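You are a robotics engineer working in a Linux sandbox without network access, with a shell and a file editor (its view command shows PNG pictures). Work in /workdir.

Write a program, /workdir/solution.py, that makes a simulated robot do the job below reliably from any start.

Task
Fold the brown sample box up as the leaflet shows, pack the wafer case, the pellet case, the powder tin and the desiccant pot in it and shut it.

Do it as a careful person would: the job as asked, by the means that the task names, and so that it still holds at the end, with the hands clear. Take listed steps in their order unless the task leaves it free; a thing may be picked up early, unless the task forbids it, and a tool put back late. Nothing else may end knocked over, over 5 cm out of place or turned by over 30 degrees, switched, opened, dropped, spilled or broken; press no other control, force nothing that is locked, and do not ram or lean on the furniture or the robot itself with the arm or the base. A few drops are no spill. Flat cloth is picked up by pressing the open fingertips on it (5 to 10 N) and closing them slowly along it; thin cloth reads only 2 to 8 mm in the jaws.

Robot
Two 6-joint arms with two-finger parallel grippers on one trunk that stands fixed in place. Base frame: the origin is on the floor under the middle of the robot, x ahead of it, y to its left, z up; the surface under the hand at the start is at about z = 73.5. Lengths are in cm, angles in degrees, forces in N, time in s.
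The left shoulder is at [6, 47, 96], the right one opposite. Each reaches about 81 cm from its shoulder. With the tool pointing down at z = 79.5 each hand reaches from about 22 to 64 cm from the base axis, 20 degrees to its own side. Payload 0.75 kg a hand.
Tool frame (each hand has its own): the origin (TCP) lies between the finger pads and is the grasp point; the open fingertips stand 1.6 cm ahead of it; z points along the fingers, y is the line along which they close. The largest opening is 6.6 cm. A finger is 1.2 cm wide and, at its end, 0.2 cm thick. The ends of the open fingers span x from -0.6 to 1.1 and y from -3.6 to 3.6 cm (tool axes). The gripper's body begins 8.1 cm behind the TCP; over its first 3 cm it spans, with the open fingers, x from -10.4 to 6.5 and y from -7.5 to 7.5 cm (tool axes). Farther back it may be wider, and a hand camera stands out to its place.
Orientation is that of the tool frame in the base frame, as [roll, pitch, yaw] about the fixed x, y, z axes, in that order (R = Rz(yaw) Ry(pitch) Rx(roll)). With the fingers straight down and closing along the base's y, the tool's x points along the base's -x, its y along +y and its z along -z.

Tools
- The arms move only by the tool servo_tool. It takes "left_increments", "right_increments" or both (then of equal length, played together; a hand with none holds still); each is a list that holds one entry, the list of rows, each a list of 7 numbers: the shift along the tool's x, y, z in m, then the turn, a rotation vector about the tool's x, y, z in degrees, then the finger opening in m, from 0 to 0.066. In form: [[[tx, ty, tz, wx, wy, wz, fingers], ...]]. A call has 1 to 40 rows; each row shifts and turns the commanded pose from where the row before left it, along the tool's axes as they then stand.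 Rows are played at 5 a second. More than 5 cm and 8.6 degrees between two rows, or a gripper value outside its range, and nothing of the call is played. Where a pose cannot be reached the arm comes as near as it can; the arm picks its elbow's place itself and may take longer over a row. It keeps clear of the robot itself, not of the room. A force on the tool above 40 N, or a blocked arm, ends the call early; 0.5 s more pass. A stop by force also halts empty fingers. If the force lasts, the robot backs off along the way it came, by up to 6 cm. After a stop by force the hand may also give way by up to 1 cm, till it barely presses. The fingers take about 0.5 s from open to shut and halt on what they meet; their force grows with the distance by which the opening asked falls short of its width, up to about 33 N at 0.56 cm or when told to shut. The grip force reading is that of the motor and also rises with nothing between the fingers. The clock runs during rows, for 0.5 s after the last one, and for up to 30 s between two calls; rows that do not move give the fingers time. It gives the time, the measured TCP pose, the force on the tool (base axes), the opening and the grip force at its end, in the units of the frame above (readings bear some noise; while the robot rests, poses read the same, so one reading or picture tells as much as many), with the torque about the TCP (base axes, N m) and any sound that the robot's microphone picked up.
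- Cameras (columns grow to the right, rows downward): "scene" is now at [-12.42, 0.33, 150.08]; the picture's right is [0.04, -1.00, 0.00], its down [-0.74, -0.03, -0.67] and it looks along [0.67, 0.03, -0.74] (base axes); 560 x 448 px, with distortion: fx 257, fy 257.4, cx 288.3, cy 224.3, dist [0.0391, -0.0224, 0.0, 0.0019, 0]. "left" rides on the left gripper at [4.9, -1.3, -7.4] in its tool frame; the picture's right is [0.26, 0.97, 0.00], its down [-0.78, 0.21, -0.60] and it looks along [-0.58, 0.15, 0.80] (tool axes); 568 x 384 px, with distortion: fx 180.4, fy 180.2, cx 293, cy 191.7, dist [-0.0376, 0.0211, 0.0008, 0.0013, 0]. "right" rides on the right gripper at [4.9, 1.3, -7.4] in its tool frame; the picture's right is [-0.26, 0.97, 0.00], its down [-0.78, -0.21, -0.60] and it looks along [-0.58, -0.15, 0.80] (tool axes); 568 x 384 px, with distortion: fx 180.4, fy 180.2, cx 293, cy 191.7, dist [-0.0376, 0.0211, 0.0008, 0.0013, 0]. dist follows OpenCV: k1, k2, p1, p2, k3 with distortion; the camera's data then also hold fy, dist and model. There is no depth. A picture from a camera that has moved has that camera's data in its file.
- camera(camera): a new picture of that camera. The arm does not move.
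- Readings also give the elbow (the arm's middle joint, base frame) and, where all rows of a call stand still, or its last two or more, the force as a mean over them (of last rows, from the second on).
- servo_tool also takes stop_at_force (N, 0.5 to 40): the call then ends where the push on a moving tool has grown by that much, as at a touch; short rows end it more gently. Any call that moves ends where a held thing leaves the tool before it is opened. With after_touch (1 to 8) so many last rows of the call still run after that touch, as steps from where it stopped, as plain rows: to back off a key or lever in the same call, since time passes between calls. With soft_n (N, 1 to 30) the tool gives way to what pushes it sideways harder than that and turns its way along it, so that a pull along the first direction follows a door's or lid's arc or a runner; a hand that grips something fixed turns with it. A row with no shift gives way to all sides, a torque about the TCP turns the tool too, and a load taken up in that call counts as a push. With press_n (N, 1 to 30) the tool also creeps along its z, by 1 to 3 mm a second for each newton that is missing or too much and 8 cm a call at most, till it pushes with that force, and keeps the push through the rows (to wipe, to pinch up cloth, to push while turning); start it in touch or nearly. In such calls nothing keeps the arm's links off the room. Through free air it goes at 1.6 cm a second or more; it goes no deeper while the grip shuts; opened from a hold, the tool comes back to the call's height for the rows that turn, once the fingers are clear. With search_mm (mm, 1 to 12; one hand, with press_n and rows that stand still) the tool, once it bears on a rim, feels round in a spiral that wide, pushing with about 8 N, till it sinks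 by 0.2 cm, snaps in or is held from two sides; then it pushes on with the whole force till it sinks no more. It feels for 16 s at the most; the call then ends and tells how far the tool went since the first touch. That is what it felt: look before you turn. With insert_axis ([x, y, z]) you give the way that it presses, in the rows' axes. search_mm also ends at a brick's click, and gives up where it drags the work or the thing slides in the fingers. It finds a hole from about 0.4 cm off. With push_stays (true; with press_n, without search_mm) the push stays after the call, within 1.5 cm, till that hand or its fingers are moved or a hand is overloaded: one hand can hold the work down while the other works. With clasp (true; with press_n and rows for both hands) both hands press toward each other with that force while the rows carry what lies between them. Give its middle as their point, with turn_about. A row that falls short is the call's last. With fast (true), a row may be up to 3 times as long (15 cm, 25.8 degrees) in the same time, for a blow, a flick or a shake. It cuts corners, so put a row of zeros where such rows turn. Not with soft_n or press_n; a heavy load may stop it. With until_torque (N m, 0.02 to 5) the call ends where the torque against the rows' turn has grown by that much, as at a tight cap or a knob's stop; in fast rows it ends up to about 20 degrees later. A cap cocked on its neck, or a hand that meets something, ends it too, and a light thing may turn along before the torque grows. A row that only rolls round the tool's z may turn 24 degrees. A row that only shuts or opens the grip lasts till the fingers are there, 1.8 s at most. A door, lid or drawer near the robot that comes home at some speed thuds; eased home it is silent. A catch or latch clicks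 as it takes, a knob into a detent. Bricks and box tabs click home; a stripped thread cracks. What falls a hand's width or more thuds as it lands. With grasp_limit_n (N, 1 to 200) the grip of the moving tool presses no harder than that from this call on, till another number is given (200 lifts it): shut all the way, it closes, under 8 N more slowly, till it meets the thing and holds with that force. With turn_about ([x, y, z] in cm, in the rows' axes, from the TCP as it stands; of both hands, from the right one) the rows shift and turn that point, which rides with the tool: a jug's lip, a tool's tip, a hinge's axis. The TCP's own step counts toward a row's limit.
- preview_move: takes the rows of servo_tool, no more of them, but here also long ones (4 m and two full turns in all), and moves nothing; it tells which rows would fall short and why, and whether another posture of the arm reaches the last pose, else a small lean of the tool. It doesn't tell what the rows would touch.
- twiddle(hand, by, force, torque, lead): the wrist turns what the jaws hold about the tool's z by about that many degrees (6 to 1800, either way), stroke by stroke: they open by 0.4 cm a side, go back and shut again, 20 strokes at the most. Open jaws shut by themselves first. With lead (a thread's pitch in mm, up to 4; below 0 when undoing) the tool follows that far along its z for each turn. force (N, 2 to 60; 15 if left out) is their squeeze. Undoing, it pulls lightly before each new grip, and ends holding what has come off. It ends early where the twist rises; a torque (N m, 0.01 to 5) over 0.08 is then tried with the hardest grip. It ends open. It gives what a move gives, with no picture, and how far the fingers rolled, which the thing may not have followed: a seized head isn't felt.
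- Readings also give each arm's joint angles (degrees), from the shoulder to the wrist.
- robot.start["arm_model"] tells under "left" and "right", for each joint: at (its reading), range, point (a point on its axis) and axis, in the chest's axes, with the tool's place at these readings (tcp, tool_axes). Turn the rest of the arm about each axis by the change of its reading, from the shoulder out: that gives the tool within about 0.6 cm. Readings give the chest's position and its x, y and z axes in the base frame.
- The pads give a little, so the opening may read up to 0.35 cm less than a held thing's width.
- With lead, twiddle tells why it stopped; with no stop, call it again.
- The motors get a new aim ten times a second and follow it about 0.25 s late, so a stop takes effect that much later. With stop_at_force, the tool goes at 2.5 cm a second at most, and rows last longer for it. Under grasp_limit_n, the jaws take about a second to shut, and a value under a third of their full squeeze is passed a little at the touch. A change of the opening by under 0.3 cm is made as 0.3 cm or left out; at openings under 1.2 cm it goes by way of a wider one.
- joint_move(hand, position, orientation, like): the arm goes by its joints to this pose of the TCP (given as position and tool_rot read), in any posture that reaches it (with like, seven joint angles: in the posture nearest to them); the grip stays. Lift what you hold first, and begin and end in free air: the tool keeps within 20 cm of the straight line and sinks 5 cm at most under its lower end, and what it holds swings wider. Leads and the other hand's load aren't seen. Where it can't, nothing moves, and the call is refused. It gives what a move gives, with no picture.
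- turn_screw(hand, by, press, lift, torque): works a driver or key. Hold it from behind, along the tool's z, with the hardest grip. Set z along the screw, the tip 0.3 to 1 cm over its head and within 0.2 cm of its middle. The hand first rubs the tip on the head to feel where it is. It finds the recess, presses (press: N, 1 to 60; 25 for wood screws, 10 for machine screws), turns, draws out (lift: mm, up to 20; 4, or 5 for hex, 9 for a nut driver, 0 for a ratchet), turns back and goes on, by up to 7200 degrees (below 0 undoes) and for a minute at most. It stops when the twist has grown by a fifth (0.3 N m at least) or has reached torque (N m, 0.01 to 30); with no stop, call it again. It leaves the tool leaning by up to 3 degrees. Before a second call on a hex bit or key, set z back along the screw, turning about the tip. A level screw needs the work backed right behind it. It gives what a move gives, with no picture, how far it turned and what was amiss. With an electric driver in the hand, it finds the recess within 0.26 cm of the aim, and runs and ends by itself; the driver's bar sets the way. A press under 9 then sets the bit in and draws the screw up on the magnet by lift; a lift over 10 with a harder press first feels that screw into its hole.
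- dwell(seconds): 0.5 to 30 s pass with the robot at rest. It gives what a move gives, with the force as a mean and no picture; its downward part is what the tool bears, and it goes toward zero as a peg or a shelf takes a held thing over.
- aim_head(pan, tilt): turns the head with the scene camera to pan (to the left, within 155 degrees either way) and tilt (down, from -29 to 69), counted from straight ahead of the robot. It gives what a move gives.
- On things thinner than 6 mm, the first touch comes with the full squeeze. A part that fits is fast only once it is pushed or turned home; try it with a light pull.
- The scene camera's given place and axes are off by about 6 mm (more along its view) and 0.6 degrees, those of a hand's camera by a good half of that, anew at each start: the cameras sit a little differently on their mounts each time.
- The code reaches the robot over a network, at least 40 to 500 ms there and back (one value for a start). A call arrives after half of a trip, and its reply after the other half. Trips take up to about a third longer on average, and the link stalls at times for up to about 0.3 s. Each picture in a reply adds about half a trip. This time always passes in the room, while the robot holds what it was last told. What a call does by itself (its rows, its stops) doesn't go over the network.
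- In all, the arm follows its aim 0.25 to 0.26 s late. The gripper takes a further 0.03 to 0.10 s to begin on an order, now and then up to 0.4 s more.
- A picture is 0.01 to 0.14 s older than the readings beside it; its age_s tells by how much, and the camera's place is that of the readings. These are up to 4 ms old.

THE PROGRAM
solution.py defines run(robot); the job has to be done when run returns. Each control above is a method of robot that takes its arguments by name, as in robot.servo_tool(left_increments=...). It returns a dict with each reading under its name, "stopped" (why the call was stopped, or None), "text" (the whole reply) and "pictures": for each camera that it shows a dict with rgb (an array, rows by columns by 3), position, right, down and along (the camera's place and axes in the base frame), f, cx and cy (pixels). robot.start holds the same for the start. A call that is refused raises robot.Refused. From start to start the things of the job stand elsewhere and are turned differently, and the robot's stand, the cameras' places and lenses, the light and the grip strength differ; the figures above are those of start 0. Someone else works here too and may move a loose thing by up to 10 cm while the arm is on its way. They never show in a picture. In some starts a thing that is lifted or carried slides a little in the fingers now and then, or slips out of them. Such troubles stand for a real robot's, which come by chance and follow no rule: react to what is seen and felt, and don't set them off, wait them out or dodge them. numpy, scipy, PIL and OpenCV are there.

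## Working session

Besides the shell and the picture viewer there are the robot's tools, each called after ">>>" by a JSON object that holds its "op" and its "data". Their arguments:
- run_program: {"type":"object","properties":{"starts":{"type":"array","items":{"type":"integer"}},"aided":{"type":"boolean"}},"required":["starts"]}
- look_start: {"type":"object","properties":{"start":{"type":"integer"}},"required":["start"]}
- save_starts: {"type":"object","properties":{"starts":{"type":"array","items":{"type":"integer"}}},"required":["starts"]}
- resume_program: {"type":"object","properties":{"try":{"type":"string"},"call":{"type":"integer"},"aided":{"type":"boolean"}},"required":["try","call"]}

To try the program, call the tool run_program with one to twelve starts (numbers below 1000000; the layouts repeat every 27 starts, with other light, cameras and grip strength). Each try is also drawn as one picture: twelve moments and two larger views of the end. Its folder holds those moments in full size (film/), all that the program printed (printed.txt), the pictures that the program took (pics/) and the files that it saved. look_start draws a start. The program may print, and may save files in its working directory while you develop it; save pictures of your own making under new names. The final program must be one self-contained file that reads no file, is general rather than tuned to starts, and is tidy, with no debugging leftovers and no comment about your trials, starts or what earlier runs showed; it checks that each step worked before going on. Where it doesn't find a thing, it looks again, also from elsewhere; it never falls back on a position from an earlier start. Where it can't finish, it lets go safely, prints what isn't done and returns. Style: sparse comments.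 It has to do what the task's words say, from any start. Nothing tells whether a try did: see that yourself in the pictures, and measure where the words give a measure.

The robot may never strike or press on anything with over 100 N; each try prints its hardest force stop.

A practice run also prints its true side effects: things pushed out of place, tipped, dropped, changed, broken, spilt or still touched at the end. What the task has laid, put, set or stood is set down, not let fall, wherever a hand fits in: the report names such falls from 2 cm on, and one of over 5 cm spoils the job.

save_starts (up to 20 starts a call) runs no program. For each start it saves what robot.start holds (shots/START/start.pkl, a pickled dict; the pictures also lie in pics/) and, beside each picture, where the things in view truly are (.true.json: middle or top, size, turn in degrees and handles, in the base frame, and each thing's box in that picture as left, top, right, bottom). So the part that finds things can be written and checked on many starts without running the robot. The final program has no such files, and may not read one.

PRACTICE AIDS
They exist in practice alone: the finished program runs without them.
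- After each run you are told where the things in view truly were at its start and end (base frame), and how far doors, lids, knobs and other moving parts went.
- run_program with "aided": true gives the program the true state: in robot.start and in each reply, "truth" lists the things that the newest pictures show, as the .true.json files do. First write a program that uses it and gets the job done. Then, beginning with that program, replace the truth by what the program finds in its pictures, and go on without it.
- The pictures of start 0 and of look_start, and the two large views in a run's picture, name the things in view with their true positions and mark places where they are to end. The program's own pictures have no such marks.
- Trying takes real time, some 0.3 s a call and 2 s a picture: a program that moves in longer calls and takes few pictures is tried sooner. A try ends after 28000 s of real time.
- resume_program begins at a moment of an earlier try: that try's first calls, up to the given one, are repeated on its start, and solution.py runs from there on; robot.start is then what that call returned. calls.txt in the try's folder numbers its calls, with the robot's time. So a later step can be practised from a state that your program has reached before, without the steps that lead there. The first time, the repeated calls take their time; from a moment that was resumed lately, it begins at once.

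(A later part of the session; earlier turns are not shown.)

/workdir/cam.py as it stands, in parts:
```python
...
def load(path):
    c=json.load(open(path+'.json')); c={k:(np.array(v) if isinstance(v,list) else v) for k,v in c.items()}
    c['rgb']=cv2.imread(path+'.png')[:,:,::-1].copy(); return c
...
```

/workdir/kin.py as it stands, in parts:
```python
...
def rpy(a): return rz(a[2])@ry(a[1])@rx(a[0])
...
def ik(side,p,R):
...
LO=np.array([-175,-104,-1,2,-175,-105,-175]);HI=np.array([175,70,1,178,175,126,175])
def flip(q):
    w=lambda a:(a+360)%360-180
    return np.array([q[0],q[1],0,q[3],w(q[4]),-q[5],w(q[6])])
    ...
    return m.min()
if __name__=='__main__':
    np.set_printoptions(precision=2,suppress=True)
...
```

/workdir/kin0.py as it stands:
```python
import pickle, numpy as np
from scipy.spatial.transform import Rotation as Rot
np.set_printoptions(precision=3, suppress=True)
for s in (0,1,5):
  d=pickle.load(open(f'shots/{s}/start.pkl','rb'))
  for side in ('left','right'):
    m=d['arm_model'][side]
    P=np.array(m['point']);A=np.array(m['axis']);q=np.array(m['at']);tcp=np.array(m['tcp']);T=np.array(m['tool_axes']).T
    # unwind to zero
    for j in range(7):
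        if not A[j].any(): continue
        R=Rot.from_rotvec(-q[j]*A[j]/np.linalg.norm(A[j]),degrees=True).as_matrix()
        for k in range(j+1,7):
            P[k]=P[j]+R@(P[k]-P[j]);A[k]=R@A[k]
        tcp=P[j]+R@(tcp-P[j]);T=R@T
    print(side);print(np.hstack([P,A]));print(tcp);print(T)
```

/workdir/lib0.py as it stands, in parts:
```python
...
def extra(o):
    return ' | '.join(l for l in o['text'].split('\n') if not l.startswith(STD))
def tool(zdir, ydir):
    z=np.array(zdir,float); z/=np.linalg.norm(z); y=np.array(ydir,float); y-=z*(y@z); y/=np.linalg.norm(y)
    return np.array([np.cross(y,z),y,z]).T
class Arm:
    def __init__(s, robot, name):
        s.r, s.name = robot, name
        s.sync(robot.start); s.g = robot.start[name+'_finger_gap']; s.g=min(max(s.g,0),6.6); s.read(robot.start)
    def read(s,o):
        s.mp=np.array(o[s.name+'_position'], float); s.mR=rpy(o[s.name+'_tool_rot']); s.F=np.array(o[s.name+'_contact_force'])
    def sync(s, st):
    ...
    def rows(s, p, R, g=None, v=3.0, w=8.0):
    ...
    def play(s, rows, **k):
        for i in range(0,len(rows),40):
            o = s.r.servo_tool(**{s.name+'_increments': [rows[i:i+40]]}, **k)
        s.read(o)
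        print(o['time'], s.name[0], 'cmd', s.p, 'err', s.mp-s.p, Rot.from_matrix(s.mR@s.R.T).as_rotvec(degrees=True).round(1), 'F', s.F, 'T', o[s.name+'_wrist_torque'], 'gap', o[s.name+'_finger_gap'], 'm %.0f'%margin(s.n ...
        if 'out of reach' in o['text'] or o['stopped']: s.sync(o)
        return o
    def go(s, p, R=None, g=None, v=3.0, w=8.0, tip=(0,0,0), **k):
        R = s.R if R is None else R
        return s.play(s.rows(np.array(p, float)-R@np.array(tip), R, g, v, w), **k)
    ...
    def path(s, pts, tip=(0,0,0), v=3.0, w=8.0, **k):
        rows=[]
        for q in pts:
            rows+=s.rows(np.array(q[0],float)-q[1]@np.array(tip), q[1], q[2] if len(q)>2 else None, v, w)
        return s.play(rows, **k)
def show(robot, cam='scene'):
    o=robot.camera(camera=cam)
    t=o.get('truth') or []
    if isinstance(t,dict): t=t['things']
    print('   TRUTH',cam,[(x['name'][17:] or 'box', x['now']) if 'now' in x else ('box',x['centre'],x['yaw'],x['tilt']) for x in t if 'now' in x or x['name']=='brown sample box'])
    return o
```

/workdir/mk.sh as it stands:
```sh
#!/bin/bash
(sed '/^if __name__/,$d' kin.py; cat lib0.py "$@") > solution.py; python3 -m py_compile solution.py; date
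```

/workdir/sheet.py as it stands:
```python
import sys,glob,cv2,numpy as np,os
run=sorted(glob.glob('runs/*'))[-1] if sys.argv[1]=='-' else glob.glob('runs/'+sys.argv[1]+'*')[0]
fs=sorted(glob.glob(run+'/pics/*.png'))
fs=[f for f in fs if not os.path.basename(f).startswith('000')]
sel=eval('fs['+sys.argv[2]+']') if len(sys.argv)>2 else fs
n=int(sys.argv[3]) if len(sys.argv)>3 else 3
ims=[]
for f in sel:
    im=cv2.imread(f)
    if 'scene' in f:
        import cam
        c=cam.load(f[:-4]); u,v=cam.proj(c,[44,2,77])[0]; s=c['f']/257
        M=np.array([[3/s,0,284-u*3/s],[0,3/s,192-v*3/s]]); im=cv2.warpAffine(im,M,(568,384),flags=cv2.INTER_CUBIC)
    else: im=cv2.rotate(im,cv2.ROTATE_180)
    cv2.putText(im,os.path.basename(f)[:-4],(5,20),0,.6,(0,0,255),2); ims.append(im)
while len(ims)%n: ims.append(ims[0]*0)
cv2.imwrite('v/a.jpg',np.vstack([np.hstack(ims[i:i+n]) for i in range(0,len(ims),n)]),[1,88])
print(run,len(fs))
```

View /workdir/v/a.jpg

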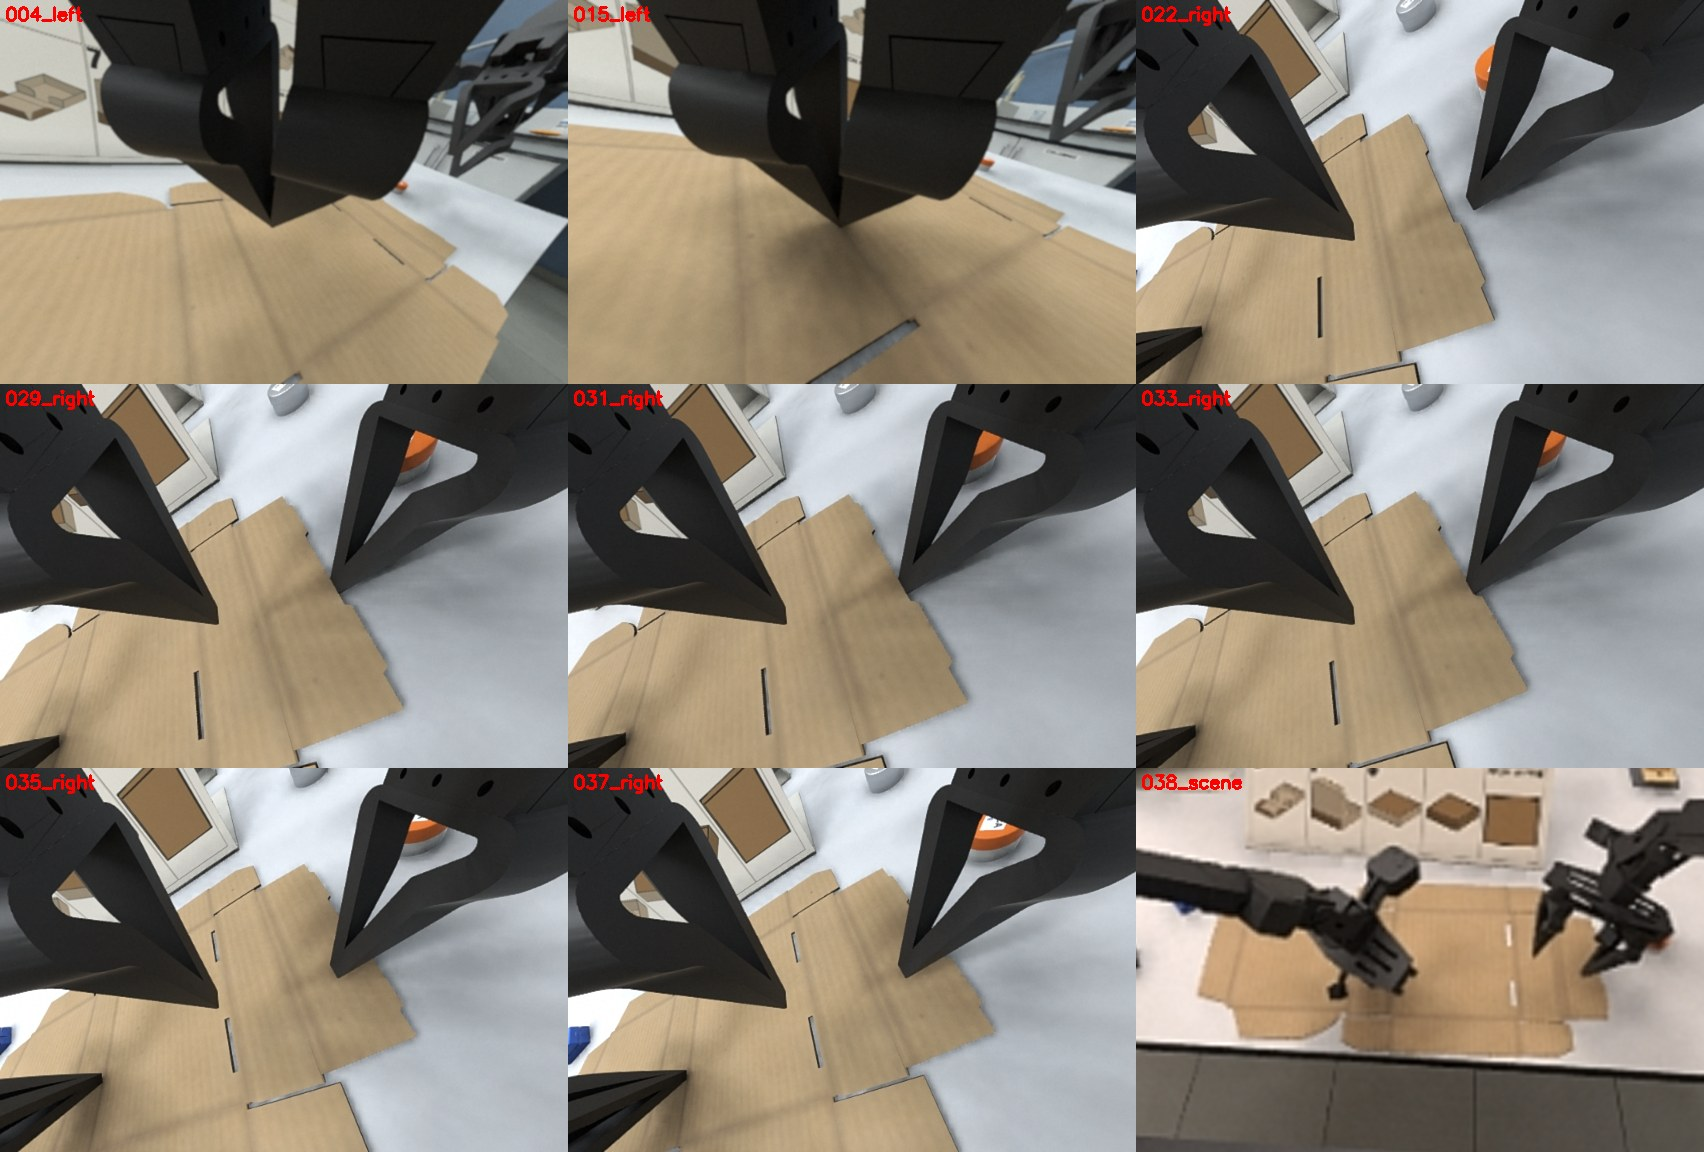

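```bash
cd /workdir; sed -n 21,26p runs/006_start23/printed.txt | cut -c1-200; python3 - <<'E'
import cv2, numpy as np
l=[]
for n in ('022','029','031','033'):
    im=cv2.rotate(cv2.imread(f'runs/006_start23/pics/{n}_right.png'),cv2.ROTATE_180)
    im=(255*(im/255.)**0.6).astype(np.uint8)
    l.append(cv2.resize(im[165:235,305:375],(420,420),interpolation=cv2.INTER_CUBIC))
cv2.imwrite('v/a.png',np.hstack(l))
E
```

```text
18.9 r cmd [ 45.   -17.76  76.11] err [-0.06 -0.22  0.24] [ 0.5  0.3 -0.4] F [-5.8 -5.2  5. ] T [-0.22, 0.15, 0.02] gap 6.6 m 31  
19.7 r cmd [ 45.   -16.76  76.11] err [ 0.04 -0.45  0.25] [ 0.4  0.6 -1.1] F [-7.5 -7.2  5.9] T [-0.17, -0.05, -0.17] gap 6.6 m 31  
20.5 r cmd [ 45.   -16.26  76.11] err [ 0.31 -0.86  0.25] [ 0.3  0.6 -1.4] F [-9.  -8.4  7.1] T [-0.23, 0.04, -0.09] gap 6.6 m 31  
21.4 r cmd [ 45.   -15.76  76.11] err [ 0.65 -1.28  0.24] [ 0.2  0.3 -1.5] F [ -7.3 -11.    7.7] T [-0.3, 0.14, 0.0] gap 6.6 m 30  
22.2 r cmd [ 45.   -15.26  76.11] err [ 0.96 -1.7   0.24] [ 0.1  0.1 -1.8] F [ -7.  -11.3   8.8] T [-0.4, 0.15, -0.01] gap 6.6 m 30  
   TRUTH right [('box', [46.5, -1.6, 73.6], 2.0, 0), ('inner wall', -0.0), ('wall top', -0.0), ('back wall', 0.1), ('front wall', -0.0), ('left back ear', 0.1), ('left side', 0.1), ('left front ear', 
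```

View /workdir/v/a.png

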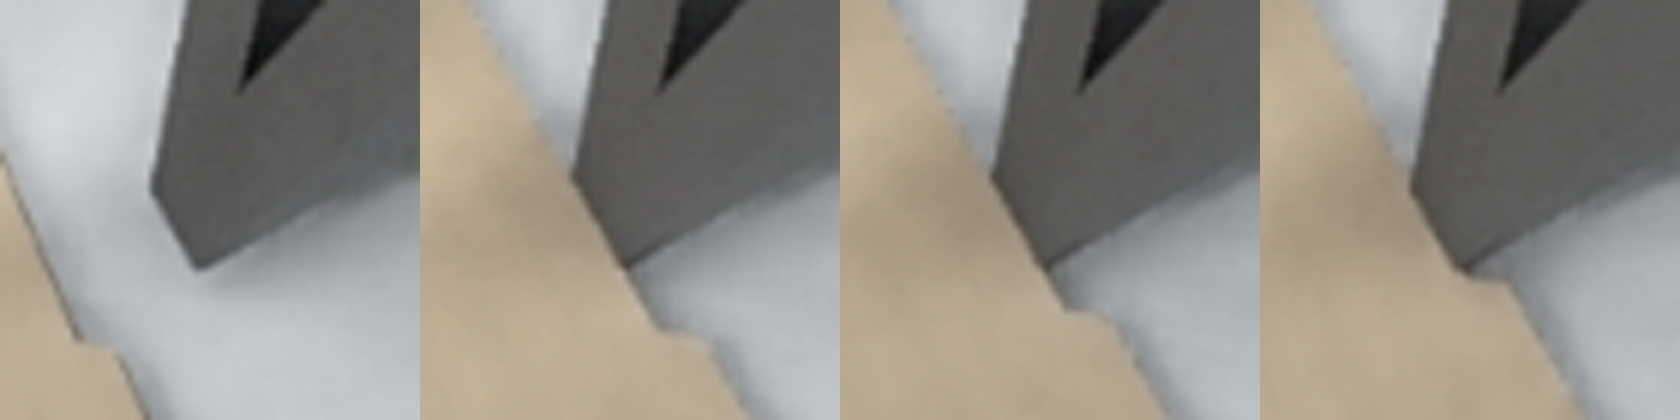

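```bash
cd /workdir; python3 - <<'E'
s=open('lib0.py').read()
s=s.replace("""        s.read(o)
        print(""","""        s.read(o); log(s,o)
        print(""")
s+='''
import pickle
def log(s,o):
    with open('log.pkl','ab') as f: pickle.dump((s.name,s.p.copy(),s.R.copy(),{k:v for k,v in o.items() if k not in('pictures','text')}),f)
def both(L,R,pl,pr,tl=(0,0,0),tr=(0,0,0),n=8,Rl=None,Rr=None,**k):
    out={}
    for a,p,t,Q in ((L,pl,tl,Rl),(R,pr,tr,Rr)):
        Q=a.R if Q is None else Q
        p=np.array(p,float)-Q@np.array(t); p0=a.p.copy(); R0=a.R.copy(); rv=Rot.from_matrix(R0.T@Q).as_rotvec()
        out[a.name+'_increments']=[sum((a.rows(p0+(p-p0)*(i+1)/n,R0@Rot.from_rotvec(rv*(i+1)/n).as_matrix(),v=99,w=99) for i in range(n)),[])]
    o=L.r.servo_tool(**out,**k)
    for s in (L,R):
        s.read(o); log(s,o); print(o['time'], s.name[0], 'cmd', s.p, 'err', s.mp-s.p,'F',s.F,extra(o))
    return o
'''
s=s.replace("""print('   TRUTH',cam,[(x['name'][17:] or 'box', x['now']) if 'now' in x else ('box',x['centre'],x['yaw'],x['tilt']) for x in t if 'now' in x or x['name']=='brown sample box'])""",
"""print('   TRUTH',cam,*[(x['name'][17:].replace('left ','L').replace('right ','R').replace(' ','')+'=%.0f'%x['now']) if 'now' in x else '%s %s %s'%(x['centre'],x['yaw'],x['tilt']) for x in t if ('now' in x and abs(x['now'])>.45) or x['name']=='brown sample box'])""")
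open('lib0.py','w').write(s)
E
cat > exp3.py <<'E'
def run(robot):
    L, R = Arm(robot, 'left'), Arm(robot, 'right')
    TIP=(0,0,1.6)
    RL=tool([0.15,-0.3,-1],[.6,.8,0]); RR=tool([0.15,0.3,-1],[-.6,.8,0])
    L.go([44,14,80],RL,g=0,tip=TIP); R.go([44,-12,80],RR,g=0,tip=TIP)
    both(L,R,[44,14,73],[44,-12,73],TIP,TIP)
    both(L,R,[37.5,14,73],[37.5,-12,73],TIP,TIP,n=12)
    both(L,R,[37.5,14,80],[37.5,-12,82],TIP,TIP)
    show(robot)
    RL=tool([0.1,-0.45,-1],[.0,1,0])
    L.go([40,4,80],RL,tip=TIP); L.go([40,4,72.3],tip=TIP,v=1)
    T=(0,-3.4,1.6)
    RR=tool([1,0.35,-1],[1,0,1])
    R.go([24,-5,84],RR,g=6.6,tip=T)
    R.go([24,-5,72],RR,tip=T,v=1.5)
    R.go([28.5,-5,72],RR,tip=T,v=1.)
    show(robot,'right')
    for x,z in ((28.5,73.5),(28.5,74.5),(28.5,75.5),(28.5,76.5),(29,77.5)):
        R.go([x,-5,z],tip=T,v=.5); show(robot,'right')
    R.go([29,-5,73],tip=T,v=.5); show(robot,'right')
    R.go([29,-5,77.5],tip=T,v=.5)
    for x,z in ((30.5,78),(32,78),(33.5,78)):
        R.go([x,-5,z],tip=T,v=.5); show(robot,'right')
    R.go([26,-5,77],tip=T,v=.7); show(robot,'right')
    robot.dwell(seconds=10); show(robot,'right')
    R.go([35.5,-5,78],tip=T,v=.5); show(robot,'right')
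    R.go([26,-5,77],tip=T,v=.7); show(robot,'right')
    show(robot,'left')
E
./mk.sh exp3.py
```

```text
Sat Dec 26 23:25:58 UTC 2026
```

>>> {"op": "run_program", "data": {"starts": [23], "aided": true}}

```text
start 23: the program ran to its end; ended at 58 s after 40 calls; force stops 0; side effects: courier box is still touched; picture: runs/007_start23/film.png
truly, at the start (base frame, cm): brown sample box middle [45.5, -1.0, 73.6], turned 0.0 degrees; wafer case middle [44.1, 40.0, 74.4], turned 31.0 degrees; brown sample box inside top [45.5, -0.8, 73.8], turned 0.0 degrees; pellet case middle [54.7, 34.2, 74.4], turned 41.0 degrees; powder tin middle [68.0, -25.0, 74.5], turned -76.0 degrees; desiccant pot middle [51.2, -26.5, 74.5], turned 132.0 degrees; brown sample box left front ear middle [35.0, -11.3, 73.6], turned to -0.0 degrees (shut 90.0, open 0.0); brown sample box left side middle [35.0, -1.1, 73.6], turned to -0.0 degrees (shut 90.0, open 0.0); brown sample box left lid wing middle [35.9, 18.9, 73.6], turned to 0.0 degrees (shut 90.0, open 0.0); brown sample box front wall middle [45.6, -11.1, 73.6], turned to -0.0 degrees (shut 90.0, open 0.0); brown sample box wall top middle [45.6, -13.8, 73.6], turned to -0.0 degrees (shut 90.0, open 0.0); brown sample box lid middle [45.4, 18.6, 73.6], turned to 0.0 degrees (shut 90.0, open 0.0); brown sample box inner wall middle [45.6, -16.5, 73.6], turned to 0.0 degrees (shut 90.0, open 0.0); brown sample box left back ear middle [34.9, 9.0, 73.6], turned to 0.0 degrees (shut 90.0, open 0.0); brown sample box lid flap middle [45.4, 27.7, 73.6], turned to 0.0 degrees (shut 90.0, open 0.0); brown sample box back wall middle [45.5, 9.1, 73.6], turned to -0.0 degrees (shut 90.0, open 0.0)
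truly, at the end (base frame, cm): brown sample box middle [40.3, -1.9, 73.6], turned 0.0 degrees; wafer case middle [44.1, 40.0, 74.4], turned 31.0 degrees; brown sample box inside top [40.3, -1.7, 73.8], turned 0.0 degrees; powder tin middle [68.0, -25.0, 74.5], turned -76.0 degrees; desiccant pot middle [51.2, -26.5, 74.5], turned 132.0 degrees; brown sample box back wall middle [40.3, 8.2, 73.7], turned to 0.2 degrees (shut 90.0, open 0.0); brown sample box left side middle [29.7, -1.9, 73.6], turned to 0.0 degrees (shut 90.0, open 0.0); brown sample box left front ear middle [29.8, -12.2, 73.7], turned to 0.0 degrees (shut 90.0, open 0.0); brown sample box left back ear middle [29.7, 8.1, 73.6], turned to 0.0 degrees (shut 90.0, open 0.0); brown sample box right back ear middle [50.8, 8.2, 73.7], turned to 0.2 degrees (shut 90.0, open 0.0); brown sample box right side middle [50.9, -1.8, 73.7], turned to 0.1 degrees (shut 90.0, open 0.0); brown sample box front wall middle [40.4, -12.0, 73.7], turned to 0.2 degrees (shut 90.0, open 0.0); brown sample box lid middle [40.2, 17.7, 73.7], turned to -0.2 degrees (shut 90.0, open 0.0); brown sample box wall top middle [40.4, -14.7, 73.7], turned to 0.9 degrees (shut 90.0, open 0.0); brown sample box left lid wing middle [30.7, 18.0, 73.7], turned to 0.3 degrees (shut 90.0, open 0.0); brown sample box inner wall middle [40.4, -17.4, 73.7], turned to -0.0 degrees (shut 90.0, open 0.0)
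truly, parts that move: brown sample box left front ear turns from 90 (shut) to 0 (open) degrees: -0 at the start, -0 to -0 on the way, 0 at the end; brown sample box left side turns from 90 (shut) to 0 (open) degrees: -0 at the start, -0 to -0 on the way, 0 at the end; brown sample box left lid wing turns from 90 (shut) to 0 (open) degrees: 0 at the start, 0 to 0.3 on the way, 0.3 at the end; brown sample box front wall turns from 90 (shut) to 0 (open) degrees: -0 at the start, -0.1 to 0.2 on the way, 0.2 at the end; brown sample box wall top turns from 90 (shut) to 0 (open) degrees: -0 at the start, -0 to 1.3 on the way, 0.9 at the end; brown sample box lid turns from 90 (shut) to 0 (open) degrees: 0 at the start, -0.2 to 0.1 on the way, -0.2 at the end; brown sample box inner wall turns from 90 (shut) to 0 (open) degrees: 0 at the start, 0 to 0 on the way, -0 at the end; brown sample box left back ear turns from 90 (shut) to 0 (open) degrees: 0 at the start, 0 to 0 on the way, 0 at the end
.09, -0.02] gap 6.57 m 9  right hand out of reach, approached as far as the arm can: row 4 (row 4: joint 6 at its end (1 is at the shoulder); short by 0.6 cm and 1.0 degrees)
   TRUTH right [40.2, -1.8, 73.6] 0.0 0 walltop=1
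27.5 r cmd [29.36 -3.53 79.85] err [ 0.28 -1.34  2.5 ] [-0.6  0.6 -0.1] F [-1.5 -5.   2.2] T [0.07, 0.04, 0.14] gap 6.57 m 2  right hand out of reach, approached as far as the arm can: row 5 (row 5: joint 6 at its end (1 is at the shoulder); short by 0.6 cm and 1.0 degrees)
   TRUTH right [40.2, -1.8, 73.6] 0.0 0 walltop=1
29.3 r cmd [29.9  -3.5  80.83] err [0.04 0.01 0.02] [-0.2  0.1  0.1] F [-1.7 -5.5  2.3] T [0.08, 0.05, 0.08] gap 6.57 m -3  
   TRUTH right [40.2, -1.8, 73.6] 0.0 0 walltop=1
30.5 r cmd [29.9  -3.5  76.33] err [0.05 0.1  4.18] [-0.6  0.6  0. ] F [-2.3 -4.2  2.2] T [0.04, 0.06, 0.01] gap 6.57 m 35  right hand out of reach, approached as far as the arm can: row 2 (row 2: joint 6 at its end (1 is at the shoulder); short by 0.7 cm and 1.0 degrees)
   TRUTH right [40.3, -1.8, 73.6] 0.0 0 walltop=1
31.4 r cmd [29.93 -3.46 80.8 ] err [-0.01  0.04 -0.32] [-0.1  0.1 -0. ] F [-1.5 -1.1 -0.7] T [0.07, 0.02, 0.13] gap 6.57 m 1  
32.9 r cmd [31.43 -3.46 81.3 ] err [-0.23  0.05 -0.31] [-0.3 -0.  -0. ] F [-2.9 -3.5  0.7] T [-0.11, -0.14, -0.02] gap 6.57 m 6  
   TRUTH right [40.3, -1.8, 73.6] 0.0 0 walltop=1
34.2 r cmd [32.93 -3.46 81.3 ] err [-0.15  0.07 -0.01] [-0.1 -0.1  0.1] F [-3.3 -4.6  2.3] T [-0.15, -0.14, -0.06] gap 6.57 m 10  
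   TRUTH right [40.3, -1.8, 73.6] 0.0 0 walltop=1
35.9 r cmd [34.43 -3.46 81.3 ] err [-0.2   0.08 -0.13] [-0.1 -0.1 -0. ] F [-3.3 -4.1  2.4] T [-0.16, -0.12, -0.08] gap 6.57 m 14  
   TRUTH right [40.3, -1.8, 73.6] 0.0 0 walltop=1
38.7 r cmd [26.93 -3.46 80.3 ] err [ 1.59  0.14 -0.72] [-1.1  0.7  0.1] F [ 1.6  5.2 -5. ] T [0.08, 0.08, 0.15] gap 6.57 m -3  right hand out of reach, approached as far as the arm can: row 10 (row 10: joint 6 at its end (1 is at the shoulder); short by 0.8 cm and 1.0 degrees)
   TRUTH right [40.3, -1.8, 73.6] 0.0 0 walltop=1
   TRUTH right [40.3, -1.9, 73.6] 0.0 0 walltop=1
53.6 r cmd [36.46 -3.4  81.26] err [-0.4  -0.03  0.98] [ 0.4 -0.3  0.3] F [-2.8 -5.6  1.7] T [-0.14, -0.05, -0.06] gap 6.57 m 27  
   TRUTH right [40.3, -1.9, 73.6] 0.0 0 walltop=1
57.2 r cmd [26.96 -3.4  80.26] err [-0.02  0.01  0.14] [0.  0.  0.1] F [ 2.5  6.7 -4.2] T [0.12, 0.15, 0.07] gap 6.57 m -1  
   TRUTH right [40.3, -1.9, 73.6] 0.0 0 walltop=1
   TRUTH left [40.3, -1.9, 73.6] 0.0 0 walltop=1
```

```bash
cd /workdir; python3 sheet.py - 0:15:2 4; head -32 $(ls -d runs/* | tail -1)/printed.txt
```

```text
runs/007_start23 16
2.7 l cmd [43.77 14.46 81.52] err [-0.13  0.    0.29] [ 0.1  0.  -0.3] F [-2.3  1.7  2.2] T [0.11, 0.07, -0.05] gap 0.0 m 40  
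5.3 r cmd [ 43.77 -12.46  81.52] err [-0.04  0.18  0.49] [ 0.3  0.1 -0.2] F [-1.3 -1.1  2.7] T [-0.14, 0.11, 0.04] gap 0.0 m 38  
7.5 l cmd [43.77 14.46 74.52] err [ 0.23 -0.22  0.91] F [-5.8  5.2 12.3] 
7.5 r cmd [ 43.77 -12.46  74.52] err [0.29 0.36 1.24] F [-6.3 -6.9 17.3] 
10.6 l cmd [37.27 14.46 74.52] err [1.49 0.   0.91] F [ 7.6 -2.3  6. ] 
10.6 r cmd [ 37.27 -12.46  74.52] err [1.73 0.23 1.37] F [8.2 3.6 8.4] 
12.8 l cmd [37.27 14.46 81.52] err [-0.19  0.33 -0.8 ] F [ 2.1 -3.1 -5.3] 
12.8 r cmd [ 37.27 -12.46  83.52] err [-0.41 -0.24 -0.95] F [ 0.1 -0.1 -5.1] 
   TRUTH scene [39.7, -1.1, 73.7] 0.0 0 walltop=1
14.7 l cmd [39.85  4.65 81.45] err [-0.03  0.35  0.15] [ 0.1 -0.2  0. ] F [-4.5  5.4  2.6] T [0.04, 0.08, -0.01] gap 0.0 m 34  
16.9 l cmd [39.85  4.65 73.75] err [ 0.46 -0.3   1.49] [-1.  -0.9  0.4] F [-6.3  7.5 16.9] T [0.08, 0.21, -0.15] gap 0.0 m 25  
19.7 r cmd [25.31 -5.38 87.5 ] err [ 4.06 -2.51 -1.75] [-18.4  -3.   36.6] F [ 1.9  4.6 -3.9] T [0.1, 0.12, 0.02] gap 6.57 m 32  right hand out of reach, approached as far as the arm can: row 11 (row 11: joint 6 at its end (1 is at the shoulder); short by 0.4 cm and 3.0 degrees)
20.5 r cmd [25.31 -5.38 75.5 ] err [ 4.03 -2.6  10.21] [-18.3  -2.6  36. ] F [-0.1  0.5 -2.5] T [0.11, 0.05, 0.1] gap 6.57 m 32  right hand out of reach, approached as far as the arm can: row 1 (row 1: joint 6 at its end (1 is at the shoulder); short by 1.2 cm and 4.0 degrees)
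21.3 r cmd [29.81 -5.38 75.5 ] err [-0.38 -2.47 10.4 ] [-17.9  -2.4  35.1] F [-1.4 -2.6 -1.5] T [0.06, 0.04, 0.13] gap 6.57 m 31  right hand out of reach, approached as far as the arm can: row 1 (row 1: joint 6 at its end (1 is at the shoulder); short by 0.8 cm and 3.0 degrees)
   TRUTH right [40.2, -1.7, 73.6] 0.0 0 walltop=1
22.7 r cmd [29.33 -3.58 76.88] err [ 0.17 -3.69  8.73] [ 0.3  0.1 -0.1] F [-1.9 -5.1  0.4] T [0.0, -0.03, 0.05] gap 6.57 m 36  right hand out of reach, approached as far as the arm can: row 3 (row 3: joint 6 at its end (1 is at the shoulder); short by 0.6 cm and 1.0 degrees)
   TRUTH right [40.2, -1.7, 73.6] 0.0 0 walltop=1
24.1 r cmd [29.34 -3.6  77.89] err [ 0.2  -3.19  6.96] [-0.5  0.2  0.1] F [-1.4 -5.2  1.9] T [0.08, 0.04, 0.14] gap 6.57 m 37  right hand out of reach, approached as far as the arm can: row 3 (row 3: joint 6 at its end (1 is at the shoulder); short by 0.6 cm and 1.0 degrees)
   TRUTH right [40.2, -1.7, 73.6] 0.0 0 walltop=1
25.7 r cmd [29.35 -3.57 78.87] err [ 0.18 -2.46  4.89] [-0.6  0.2  0.1] F [-1.8 -5.1  2.6] T [0.02, 0.09, -0.02] gap 6.57 m 9  right hand out of reach, approached as far as the arm can: row 4 (row 4: joint 6 at its end (1 is at the shoulder); short by 0.6 cm and 1.0 degrees)
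   TRUTH right [40.2, -1.8, 73.6] 0.0 0 walltop=1
27.5 r cmd [29.36 -3.53 79.85] err [ 0.28 -1.34  2.5 ] [-0.6  0.6 -0.1] F [-1.5 -5.   2.2] T [0.07, 0.04, 0.14] gap 6.57 m 2  right hand out of reach, approached as far as the arm can: row 5 (row 5: joint 6 at its end (1 is at the shoulder); short by 0.6 cm and 1.0 degrees)
   TRUTH right [40.2, -1.8, 73.6] 0.0 0 walltop=1
29.3 r cmd [29.9  -3.5  80.83] err [0.04 0.01 0.02] [-0.2  0.1  0.1] F [-1.7 -5.5  2.3] T [0.08, 0.05, 0.08] gap 6.57 m -3  
   TRUTH right [40.2, -1.8, 73.6] 0.0 0 walltop=1
30.5 r cmd [29.9  -3.5  76.33] err [0.05 0.1  4.18] [-0.6  0.6  0. ] F [-2.3 -4.2  2.2] T [0.04, 0.06, 0.01] gap 6.57 m 35  right hand out of reach, approached as far as the arm can: row 2 (row 2: joint 6 at its end (1 is at the shoulder); short by 0.7 cm and 1.0 degrees)
   TRUTH right [40.3, -1.8, 73.6] 0.0 0 walltop=1
31.4 r cmd [29.93 -3.46 80.8 ] err [-0.01  0.04 -0.32] [-0.1  0.1 -0. ] F [-1.5 -1.1 -0.7] T [0.07, 0.02, 0.13] gap 6.57 m 1  
32.9 r cmd [31.43 -3.46 81.3 ] err [-0.23  0.05 -0.31] [-0.3 -0.  -0. ] F [-2.9 -3.5  0.7] T [-0.11, -0.14, -0.02] gap 6.57 m 6  
   TRUTH right [40.3, -1.8, 73.6] 0.0 0 walltop=1
34.2 r cmd [32.93 -3.46 81.3 ] err [-0.15  0.07 -0.01] [-0.1 -0.1  0.1] F [-3.3 -4.6  2.3] T [-0.15, -0.14, -0.06] gap 6.57 m 10  
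   TRUTH right [40.3, -1.8, 73.6] 0.0 0 walltop=1
```

View /workdir/v/a.jpg

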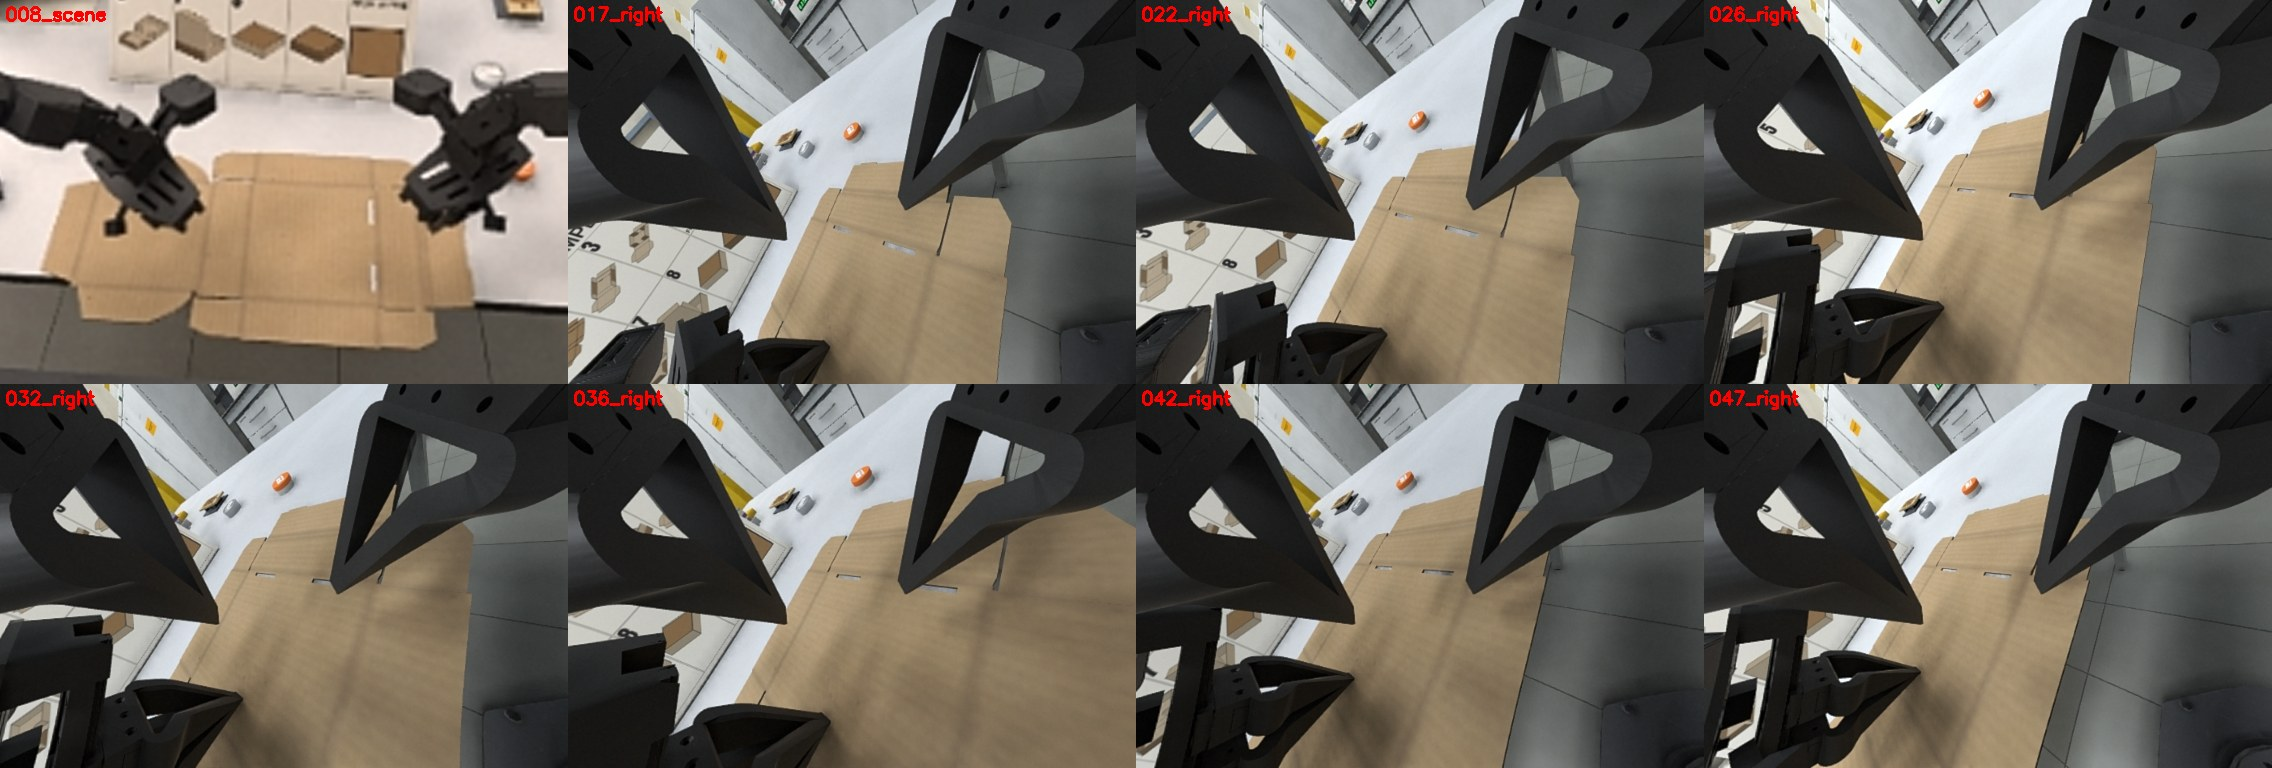

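```bash
cd /workdir; cat > mock.py <<'E'
import sys,pickle,numpy as np,runpy,os
from kin import *
class Mock:
    class Refused(Exception): pass
    def __init__(s,n):
        s.start=pickle.load(open(f'/workdir/shots/{n}/start.pkl','rb')); s.start['truth']=[]
        s.st={a:[np.array(s.start[a+'_position']),rpy(s.start[a+'_tool_rot']),np.array(s.start[a+'_joint angles']),6.6] for a in('left','right')}; s.t=0; s.n=0
    def reply(s,txt=''):
        o={'time':round(s.t,1),'stopped':None,'text':txt,'pictures':{}}; s.n+=1
        for a,(p,R,q,g) in s.st.items():
            o.update({a+'_position':list(p),a+'_tool_rot':list(Rot.from_matrix(R).as_euler('xyz',degrees=True)),a+'_contact_force':[0,0,0],a+'_wrist_torque':[0,0,0],a+'_finger_gap':g,a+'_grasp_force':0,a+'_joint angles':list(q)})
        return o
    def servo_tool(s,**k):
        txt=''
        for a in s.st:
            rows=k.get(a+'_increments')
            if not rows: continue
            S=s.st[a]; assert len(rows[0])<=40; worst=None
            for r in rows[0]:
                assert np.linalg.norm(r[:3])<=.05 and np.linalg.norm(r[3:6])<=8.6 and 0<=r[6]<=.066001,r
                S[0]=S[0]+S[1]@r[:3]*100; S[1]=S[1]@Rot.from_rotvec(r[3:6],degrees=True).as_matrix(); S[3]=r[6]*100
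                q=ik(a,S[0],S[1])
                if q is None: worst='stretched'; continue
                c=[x+360*np.round((S[2]-x)/360) for x in(q,flip(q))]; q=min(c,key=lambda x:np.abs(x-S[2]).sum()); S[2]=q
                m=np.minimum(q-LO,HI-q); m[2]=99; m[3]=q[3]-OFF-8
                if m.min()<2: worst=q.round(0)
            if worst is not None: print('!!!! LIMIT call',s.n+1,a,S[0].round(1),worst)
            s.t+=len(rows[0])*.2
        s.t+=.7
        return s.reply(txt)
    def camera(s,camera): s.n+=1; return {'pictures':s.start['pictures']}
    def dwell(s,seconds): s.t+=seconds; return s.reply()
    def aim_head(s,**k): return s.reply()
if __name__=='__main__':
    src=os.path.abspath('solution.py'); os.makedirs('/tmp/m',exist_ok=True); os.chdir('/tmp/m')
    m=Mock(int(sys.argv[1])); runpy.run_path(src)['run'](m); print('END',m.t,m.n)
E
python3 mock.py 23 | grep -E "LIMIT|END" | head -5
python3 - <<'E'
from kin import *
exec(open('lib0.py').read())
for z in ([1,.35,-1],[1,.8,-1],[.6,.8,-1]):
  for sg in (1,-1):
    print(z,sg,ik('right',[28,-5,76],tool(z,sg*np.array([1,0,1]))))
E
```

```text
!!!! LIMIT call 9 right [25.3 -5.4 87.5] [ 81.  20.   0. 115. -69.  44. 217.]
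!!!! LIMIT call 10 right [25.3 -5.4 75.5] [ 81.  38.   0. 114. -89.  40. 244.]
!!!! LIMIT call 11 right [29.8 -5.4 75.5] [ 75.  39.   0. 112. -93.  37. 242.]
!!!! LIMIT call 13 right [29.8 -5.4 77. ] [ 75.  37.   0. 112. -90.  37. 239.]
!!!! LIMIT call 15 right [29.8 -5.4 78. ] [ 75.  35.   0. 113. -88.  37. 236.]
[1, 0.35, -1] 1 [  77.43   38.43    0.    112.    -89.55   38.15 -119.22]
[1, 0.35, -1] -1 [ 77.43  38.43   0.   112.   -89.55  38.15  60.78]
[1, 0.8, -1] 1 [  73.2    37.17    0.    121.87 -130.83   36.2   -83.87]
[1, 0.8, -1] -1 [  73.2    37.17    0.    121.87 -130.83   36.2    96.13]
[0.6, 0.8, -1] 1 [  66.22   33.73    0.    122.82 -155.43   22.66  -68.27]
[0.6, 0.8, -1] -1 [  66.22   33.73    0.    122.82 -155.43   22.66  111.73]
```

```bash
cd /workdir; sed -i 's/T=(0,-3.4,1.6)/T=(0,3.4,1.6)/; s/RR=tool(\[1,0.35,-1\],\[1,0,1\])/RR=tool([1,0.35,-1],[-1,0,-1])/; s/RL=tool(\[0.1,-0.45,-1\],\[.0,1,0\])/RL=tool([0.1,-0.6,-1],[.0,1,0])/' exp3.py; sed -i 's/,-5,/,-8,/g' exp3.py;  ./mk.sh exp3.py; python3 mock.py 23 | grep -E "LIMIT|END" | head -5
```

```text
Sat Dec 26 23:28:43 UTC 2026
END 66.30000000000003 40
```

>>> {"op": "run_program", "data": {"starts": [23], "aided": true}}

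```text
start 23: the program ran to its end; ended at 45 s after 40 calls; force stops 0; side effects: courier box is still touched; picture: runs/008_start23/film.png
truly, at the start (base frame, cm): brown sample box middle [45.5, -1.0, 73.6], turned 0.0 degrees; wafer case middle [44.1, 40.0, 74.4], turned 31.0 degrees; brown sample box inside top [45.5, -0.8, 73.8], turned 0.0 degrees; pellet case middle [54.7, 34.2, 74.4], turned 41.0 degrees; powder tin middle [68.0, -25.0, 74.5], turned -76.0 degrees; desiccant pot middle [51.2, -26.5, 74.5], turned 132.0 degrees; brown sample box left front ear middle [35.0, -11.3, 73.6], turned to -0.0 degrees (shut 90.0, open 0.0); brown sample box left side middle [35.0, -1.1, 73.6], turned to -0.0 degrees (shut 90.0, open 0.0); brown sample box left lid wing middle [35.9, 18.9, 73.6], turned to 0.0 degrees (shut 90.0, open 0.0); brown sample box front wall middle [45.6, -11.1, 73.6], turned to -0.0 degrees (shut 90.0, open 0.0); brown sample box wall top middle [45.6, -13.8, 73.6], turned to -0.0 degrees (shut 90.0, open 0.0); brown sample box lid middle [45.4, 18.6, 73.6], turned to 0.0 degrees (shut 90.0, open 0.0); brown sample box inner wall middle [45.6, -16.5, 73.6], turned to 0.0 degrees (shut 90.0, open 0.0); brown sample box left back ear middle [34.9, 9.0, 73.6], turned to 0.0 degrees (shut 90.0, open 0.0); brown sample box lid flap middle [45.4, 27.7, 73.6], turned to 0.0 degrees (shut 90.0, open 0.0); brown sample box back wall middle [45.5, 9.1, 73.6], turned to -0.0 degrees (shut 90.0, open 0.0)
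truly, at the end (base frame, cm): brown sample box middle [40.3, -1.9, 73.6], turned 0.0 degrees; wafer case middle [44.1, 40.0, 74.4], turned 31.0 degrees; brown sample box inside top [40.3, -1.7, 73.8], turned 0.0 degrees; powder tin middle [68.0, -25.0, 74.5], turned -76.0 degrees; desiccant pot middle [51.2, -26.5, 74.5], turned 132.0 degrees; brown sample box back wall middle [40.2, 8.2, 73.7], turned to 0.2 degrees (shut 90.0, open 0.0); brown sample box left front ear middle [29.8, -12.2, 73.7], turned to 0.0 degrees (shut 90.0, open 0.0); brown sample box left back ear middle [29.7, 8.0, 73.6], turned to 0.0 degrees (shut 90.0, open 0.0); brown sample box right back ear middle [50.8, 8.2, 73.7], turned to 0.2 degrees (shut 90.0, open 0.0); brown sample box left side middle [29.8, -2.0, 73.6], turned to 0.0 degrees (shut 90.0, open 0.0); brown sample box right side middle [50.9, -1.8, 73.7], turned to 0.1 degrees (shut 90.0, open 0.0); brown sample box lid middle [40.2, 17.7, 73.7], turned to -0.2 degrees (shut 90.0, open 0.0); brown sample box front wall middle [40.4, -12.0, 73.7], turned to 0.2 degrees (shut 90.0, open 0.0); brown sample box wall top middle [40.4, -14.7, 73.7], turned to 0.9 degrees (shut 90.0, open 0.0); brown sample box left lid wing middle [30.6, 18.0, 73.7], turned to 0.4 degrees (shut 90.0, open 0.0); brown sample box right lid wing middle [49.7, 18.1, 73.7], turned to 0.3 degrees (shut 90.0, open 0.0)
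truly, parts that move: brown sample box left front ear turns from 90 (shut) to 0 (open) degrees: -0 at the start, -0 to -0 on the way, 0 at the end; brown sample box left side turns from 90 (shut) to 0 (open) degrees: -0 at the start, -0 to -0 on the way, 0 at the end; brown sample box left lid wing turns from 90 (shut) to 0 (open) degrees: 0 at the start, 0 to 0.4 on the way, 0.4 at the end; brown sample box front wall turns from 90 (shut) to 0 (open) degrees: -0 at the start, -0.1 to 0.2 on the way, 0.2 at the end; brown sample box wall top turns from 90 (shut) to 0 (open) degrees: -0 at the start, -0 to 1.3 on the way, 0.9 at the end; brown sample box lid turns from 90 (shut) to 0 (open) degrees: 0 at the start, -0.2 to 0.1 on the way, -0.2 at the end; brown sample box inner wall turns from 90 (shut) to 0 (open) degrees: 0 at the start, 0 to 0 on the way, -0 at the end; brown sample box left back ear turns from 90 (shut) to 0 (open) degrees: 0 at the start, 0 to 0 on the way, 0 at the end
, -0.15] gap 6.57 m 35  right hand out of reach, approached as far as the arm can: row 1 (row 1: the arm would meet the robot's body; short by 0.5 cm and 0.0 degrees)
   TRUTH right [40.3, -1.8, 73.6] 0.0 0 walltop=1
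28.3 r cmd [30.29 -8.42 81.01] err [-4.76  0.16  2.94] [-0.   0.1  0. ] F [-0.2  0.   2.6] T [-0.09, -0.04, -0.16] gap 6.57 m 43  right hand out of reach, approached as far as the arm can: row 1 (row 1: the arm would meet the robot's body; short by 0.5 cm and 0.0 degrees)
29.1 r cmd [31.79 -8.42 81.5 ] err [-6.26  0.15  2.44] [0. 0. 0.] F [-0.8 -0.1  1.9] T [-0.05, -0.11, -0.16] gap 6.57 m 43  right hand out of reach, approached as far as the arm can: row 1 (row 1: the arm would meet the robot's body; short by 0.5 cm and 0.0 degrees)
   TRUTH right [40.3, -1.9, 73.6] 0.0 0 walltop=1
30.1 r cmd [33.29 -8.42 81.5 ] err [-7.77  0.15  2.41] [0. 0. 0.] F [-0.8 -0.4  2.8] T [-0.07, -0.02, -0.18] gap 6.57 m 42  right hand out of reach, approached as far as the arm can: row 1 (row 1: the arm would meet the robot's body; short by 0.5 cm and 0.0 degrees)
   TRUTH right [40.3, -1.9, 73.6] 0.0 0 walltop=1
31.1 r cmd [34.79 -8.42 81.5 ] err [-9.27  0.14  2.4 ] [0. 0. 0.] F [-1.3  0.1  2. ] T [-0.02, -0.08, -0.13] gap 6.57 m 42  right hand out of reach, approached as far as the arm can: row 1 (row 1: the arm would meet the robot's body; short by 0.5 cm and 0.0 degrees)
   TRUTH right [40.3, -1.9, 73.6] 0.0 0 walltop=1
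32.0 r cmd [27.29 -8.42 80.5 ] err [-1.77  0.13  3.39] [-0.1 -0.  -0. ] F [-0.4  0.1  1.2] T [-0.03, -0.11, -0.12] gap 6.57 m 43  right hand out of reach, approached as far as the arm can: row 1 (row 1: the arm would meet the robot's body; short by 0.7 cm and 0.0 degrees)
   TRUTH right [40.3, -1.9, 73.6] 0.0 0 walltop=1
   TRUTH right [40.3, -1.9, 73.6] 0.0 0 walltop=1
43.8 r cmd [36.79 -8.41 81.5 ] err [-11.28   0.07   2.27] [-0.1  0.1  0. ] F [0.9 0.  1.8] T [-0.03, -0.04, -0.06] gap 6.57 m 41  right hand out of reach, approached as far as the arm can: row 1 (row 1: the arm would meet the robot's body; short by 0.4 cm and 0.0 degrees)
   TRUTH right [40.3, -1.9, 73.6] 0.0 0 walltop=1
44.8 r cmd [27.3 -8.4 80.5] err [-1.79  0.06  3.27] [0. 0. 0.] F [ 0.1 -0.3  0.2] T [-0.03, -0.02, -0.07] gap 6.57 m 43  right hand out of reach, approached as far as the arm can: row 1 (row 1: the arm would meet the robot's body; short by 0.6 cm and 0.0 degrees)
   TRUTH right [40.3, -1.9, 73.6] 0.0 0 walltop=1
   TRUTH left [40.3, -1.9, 73.6] 0.0 0 walltop=1
```

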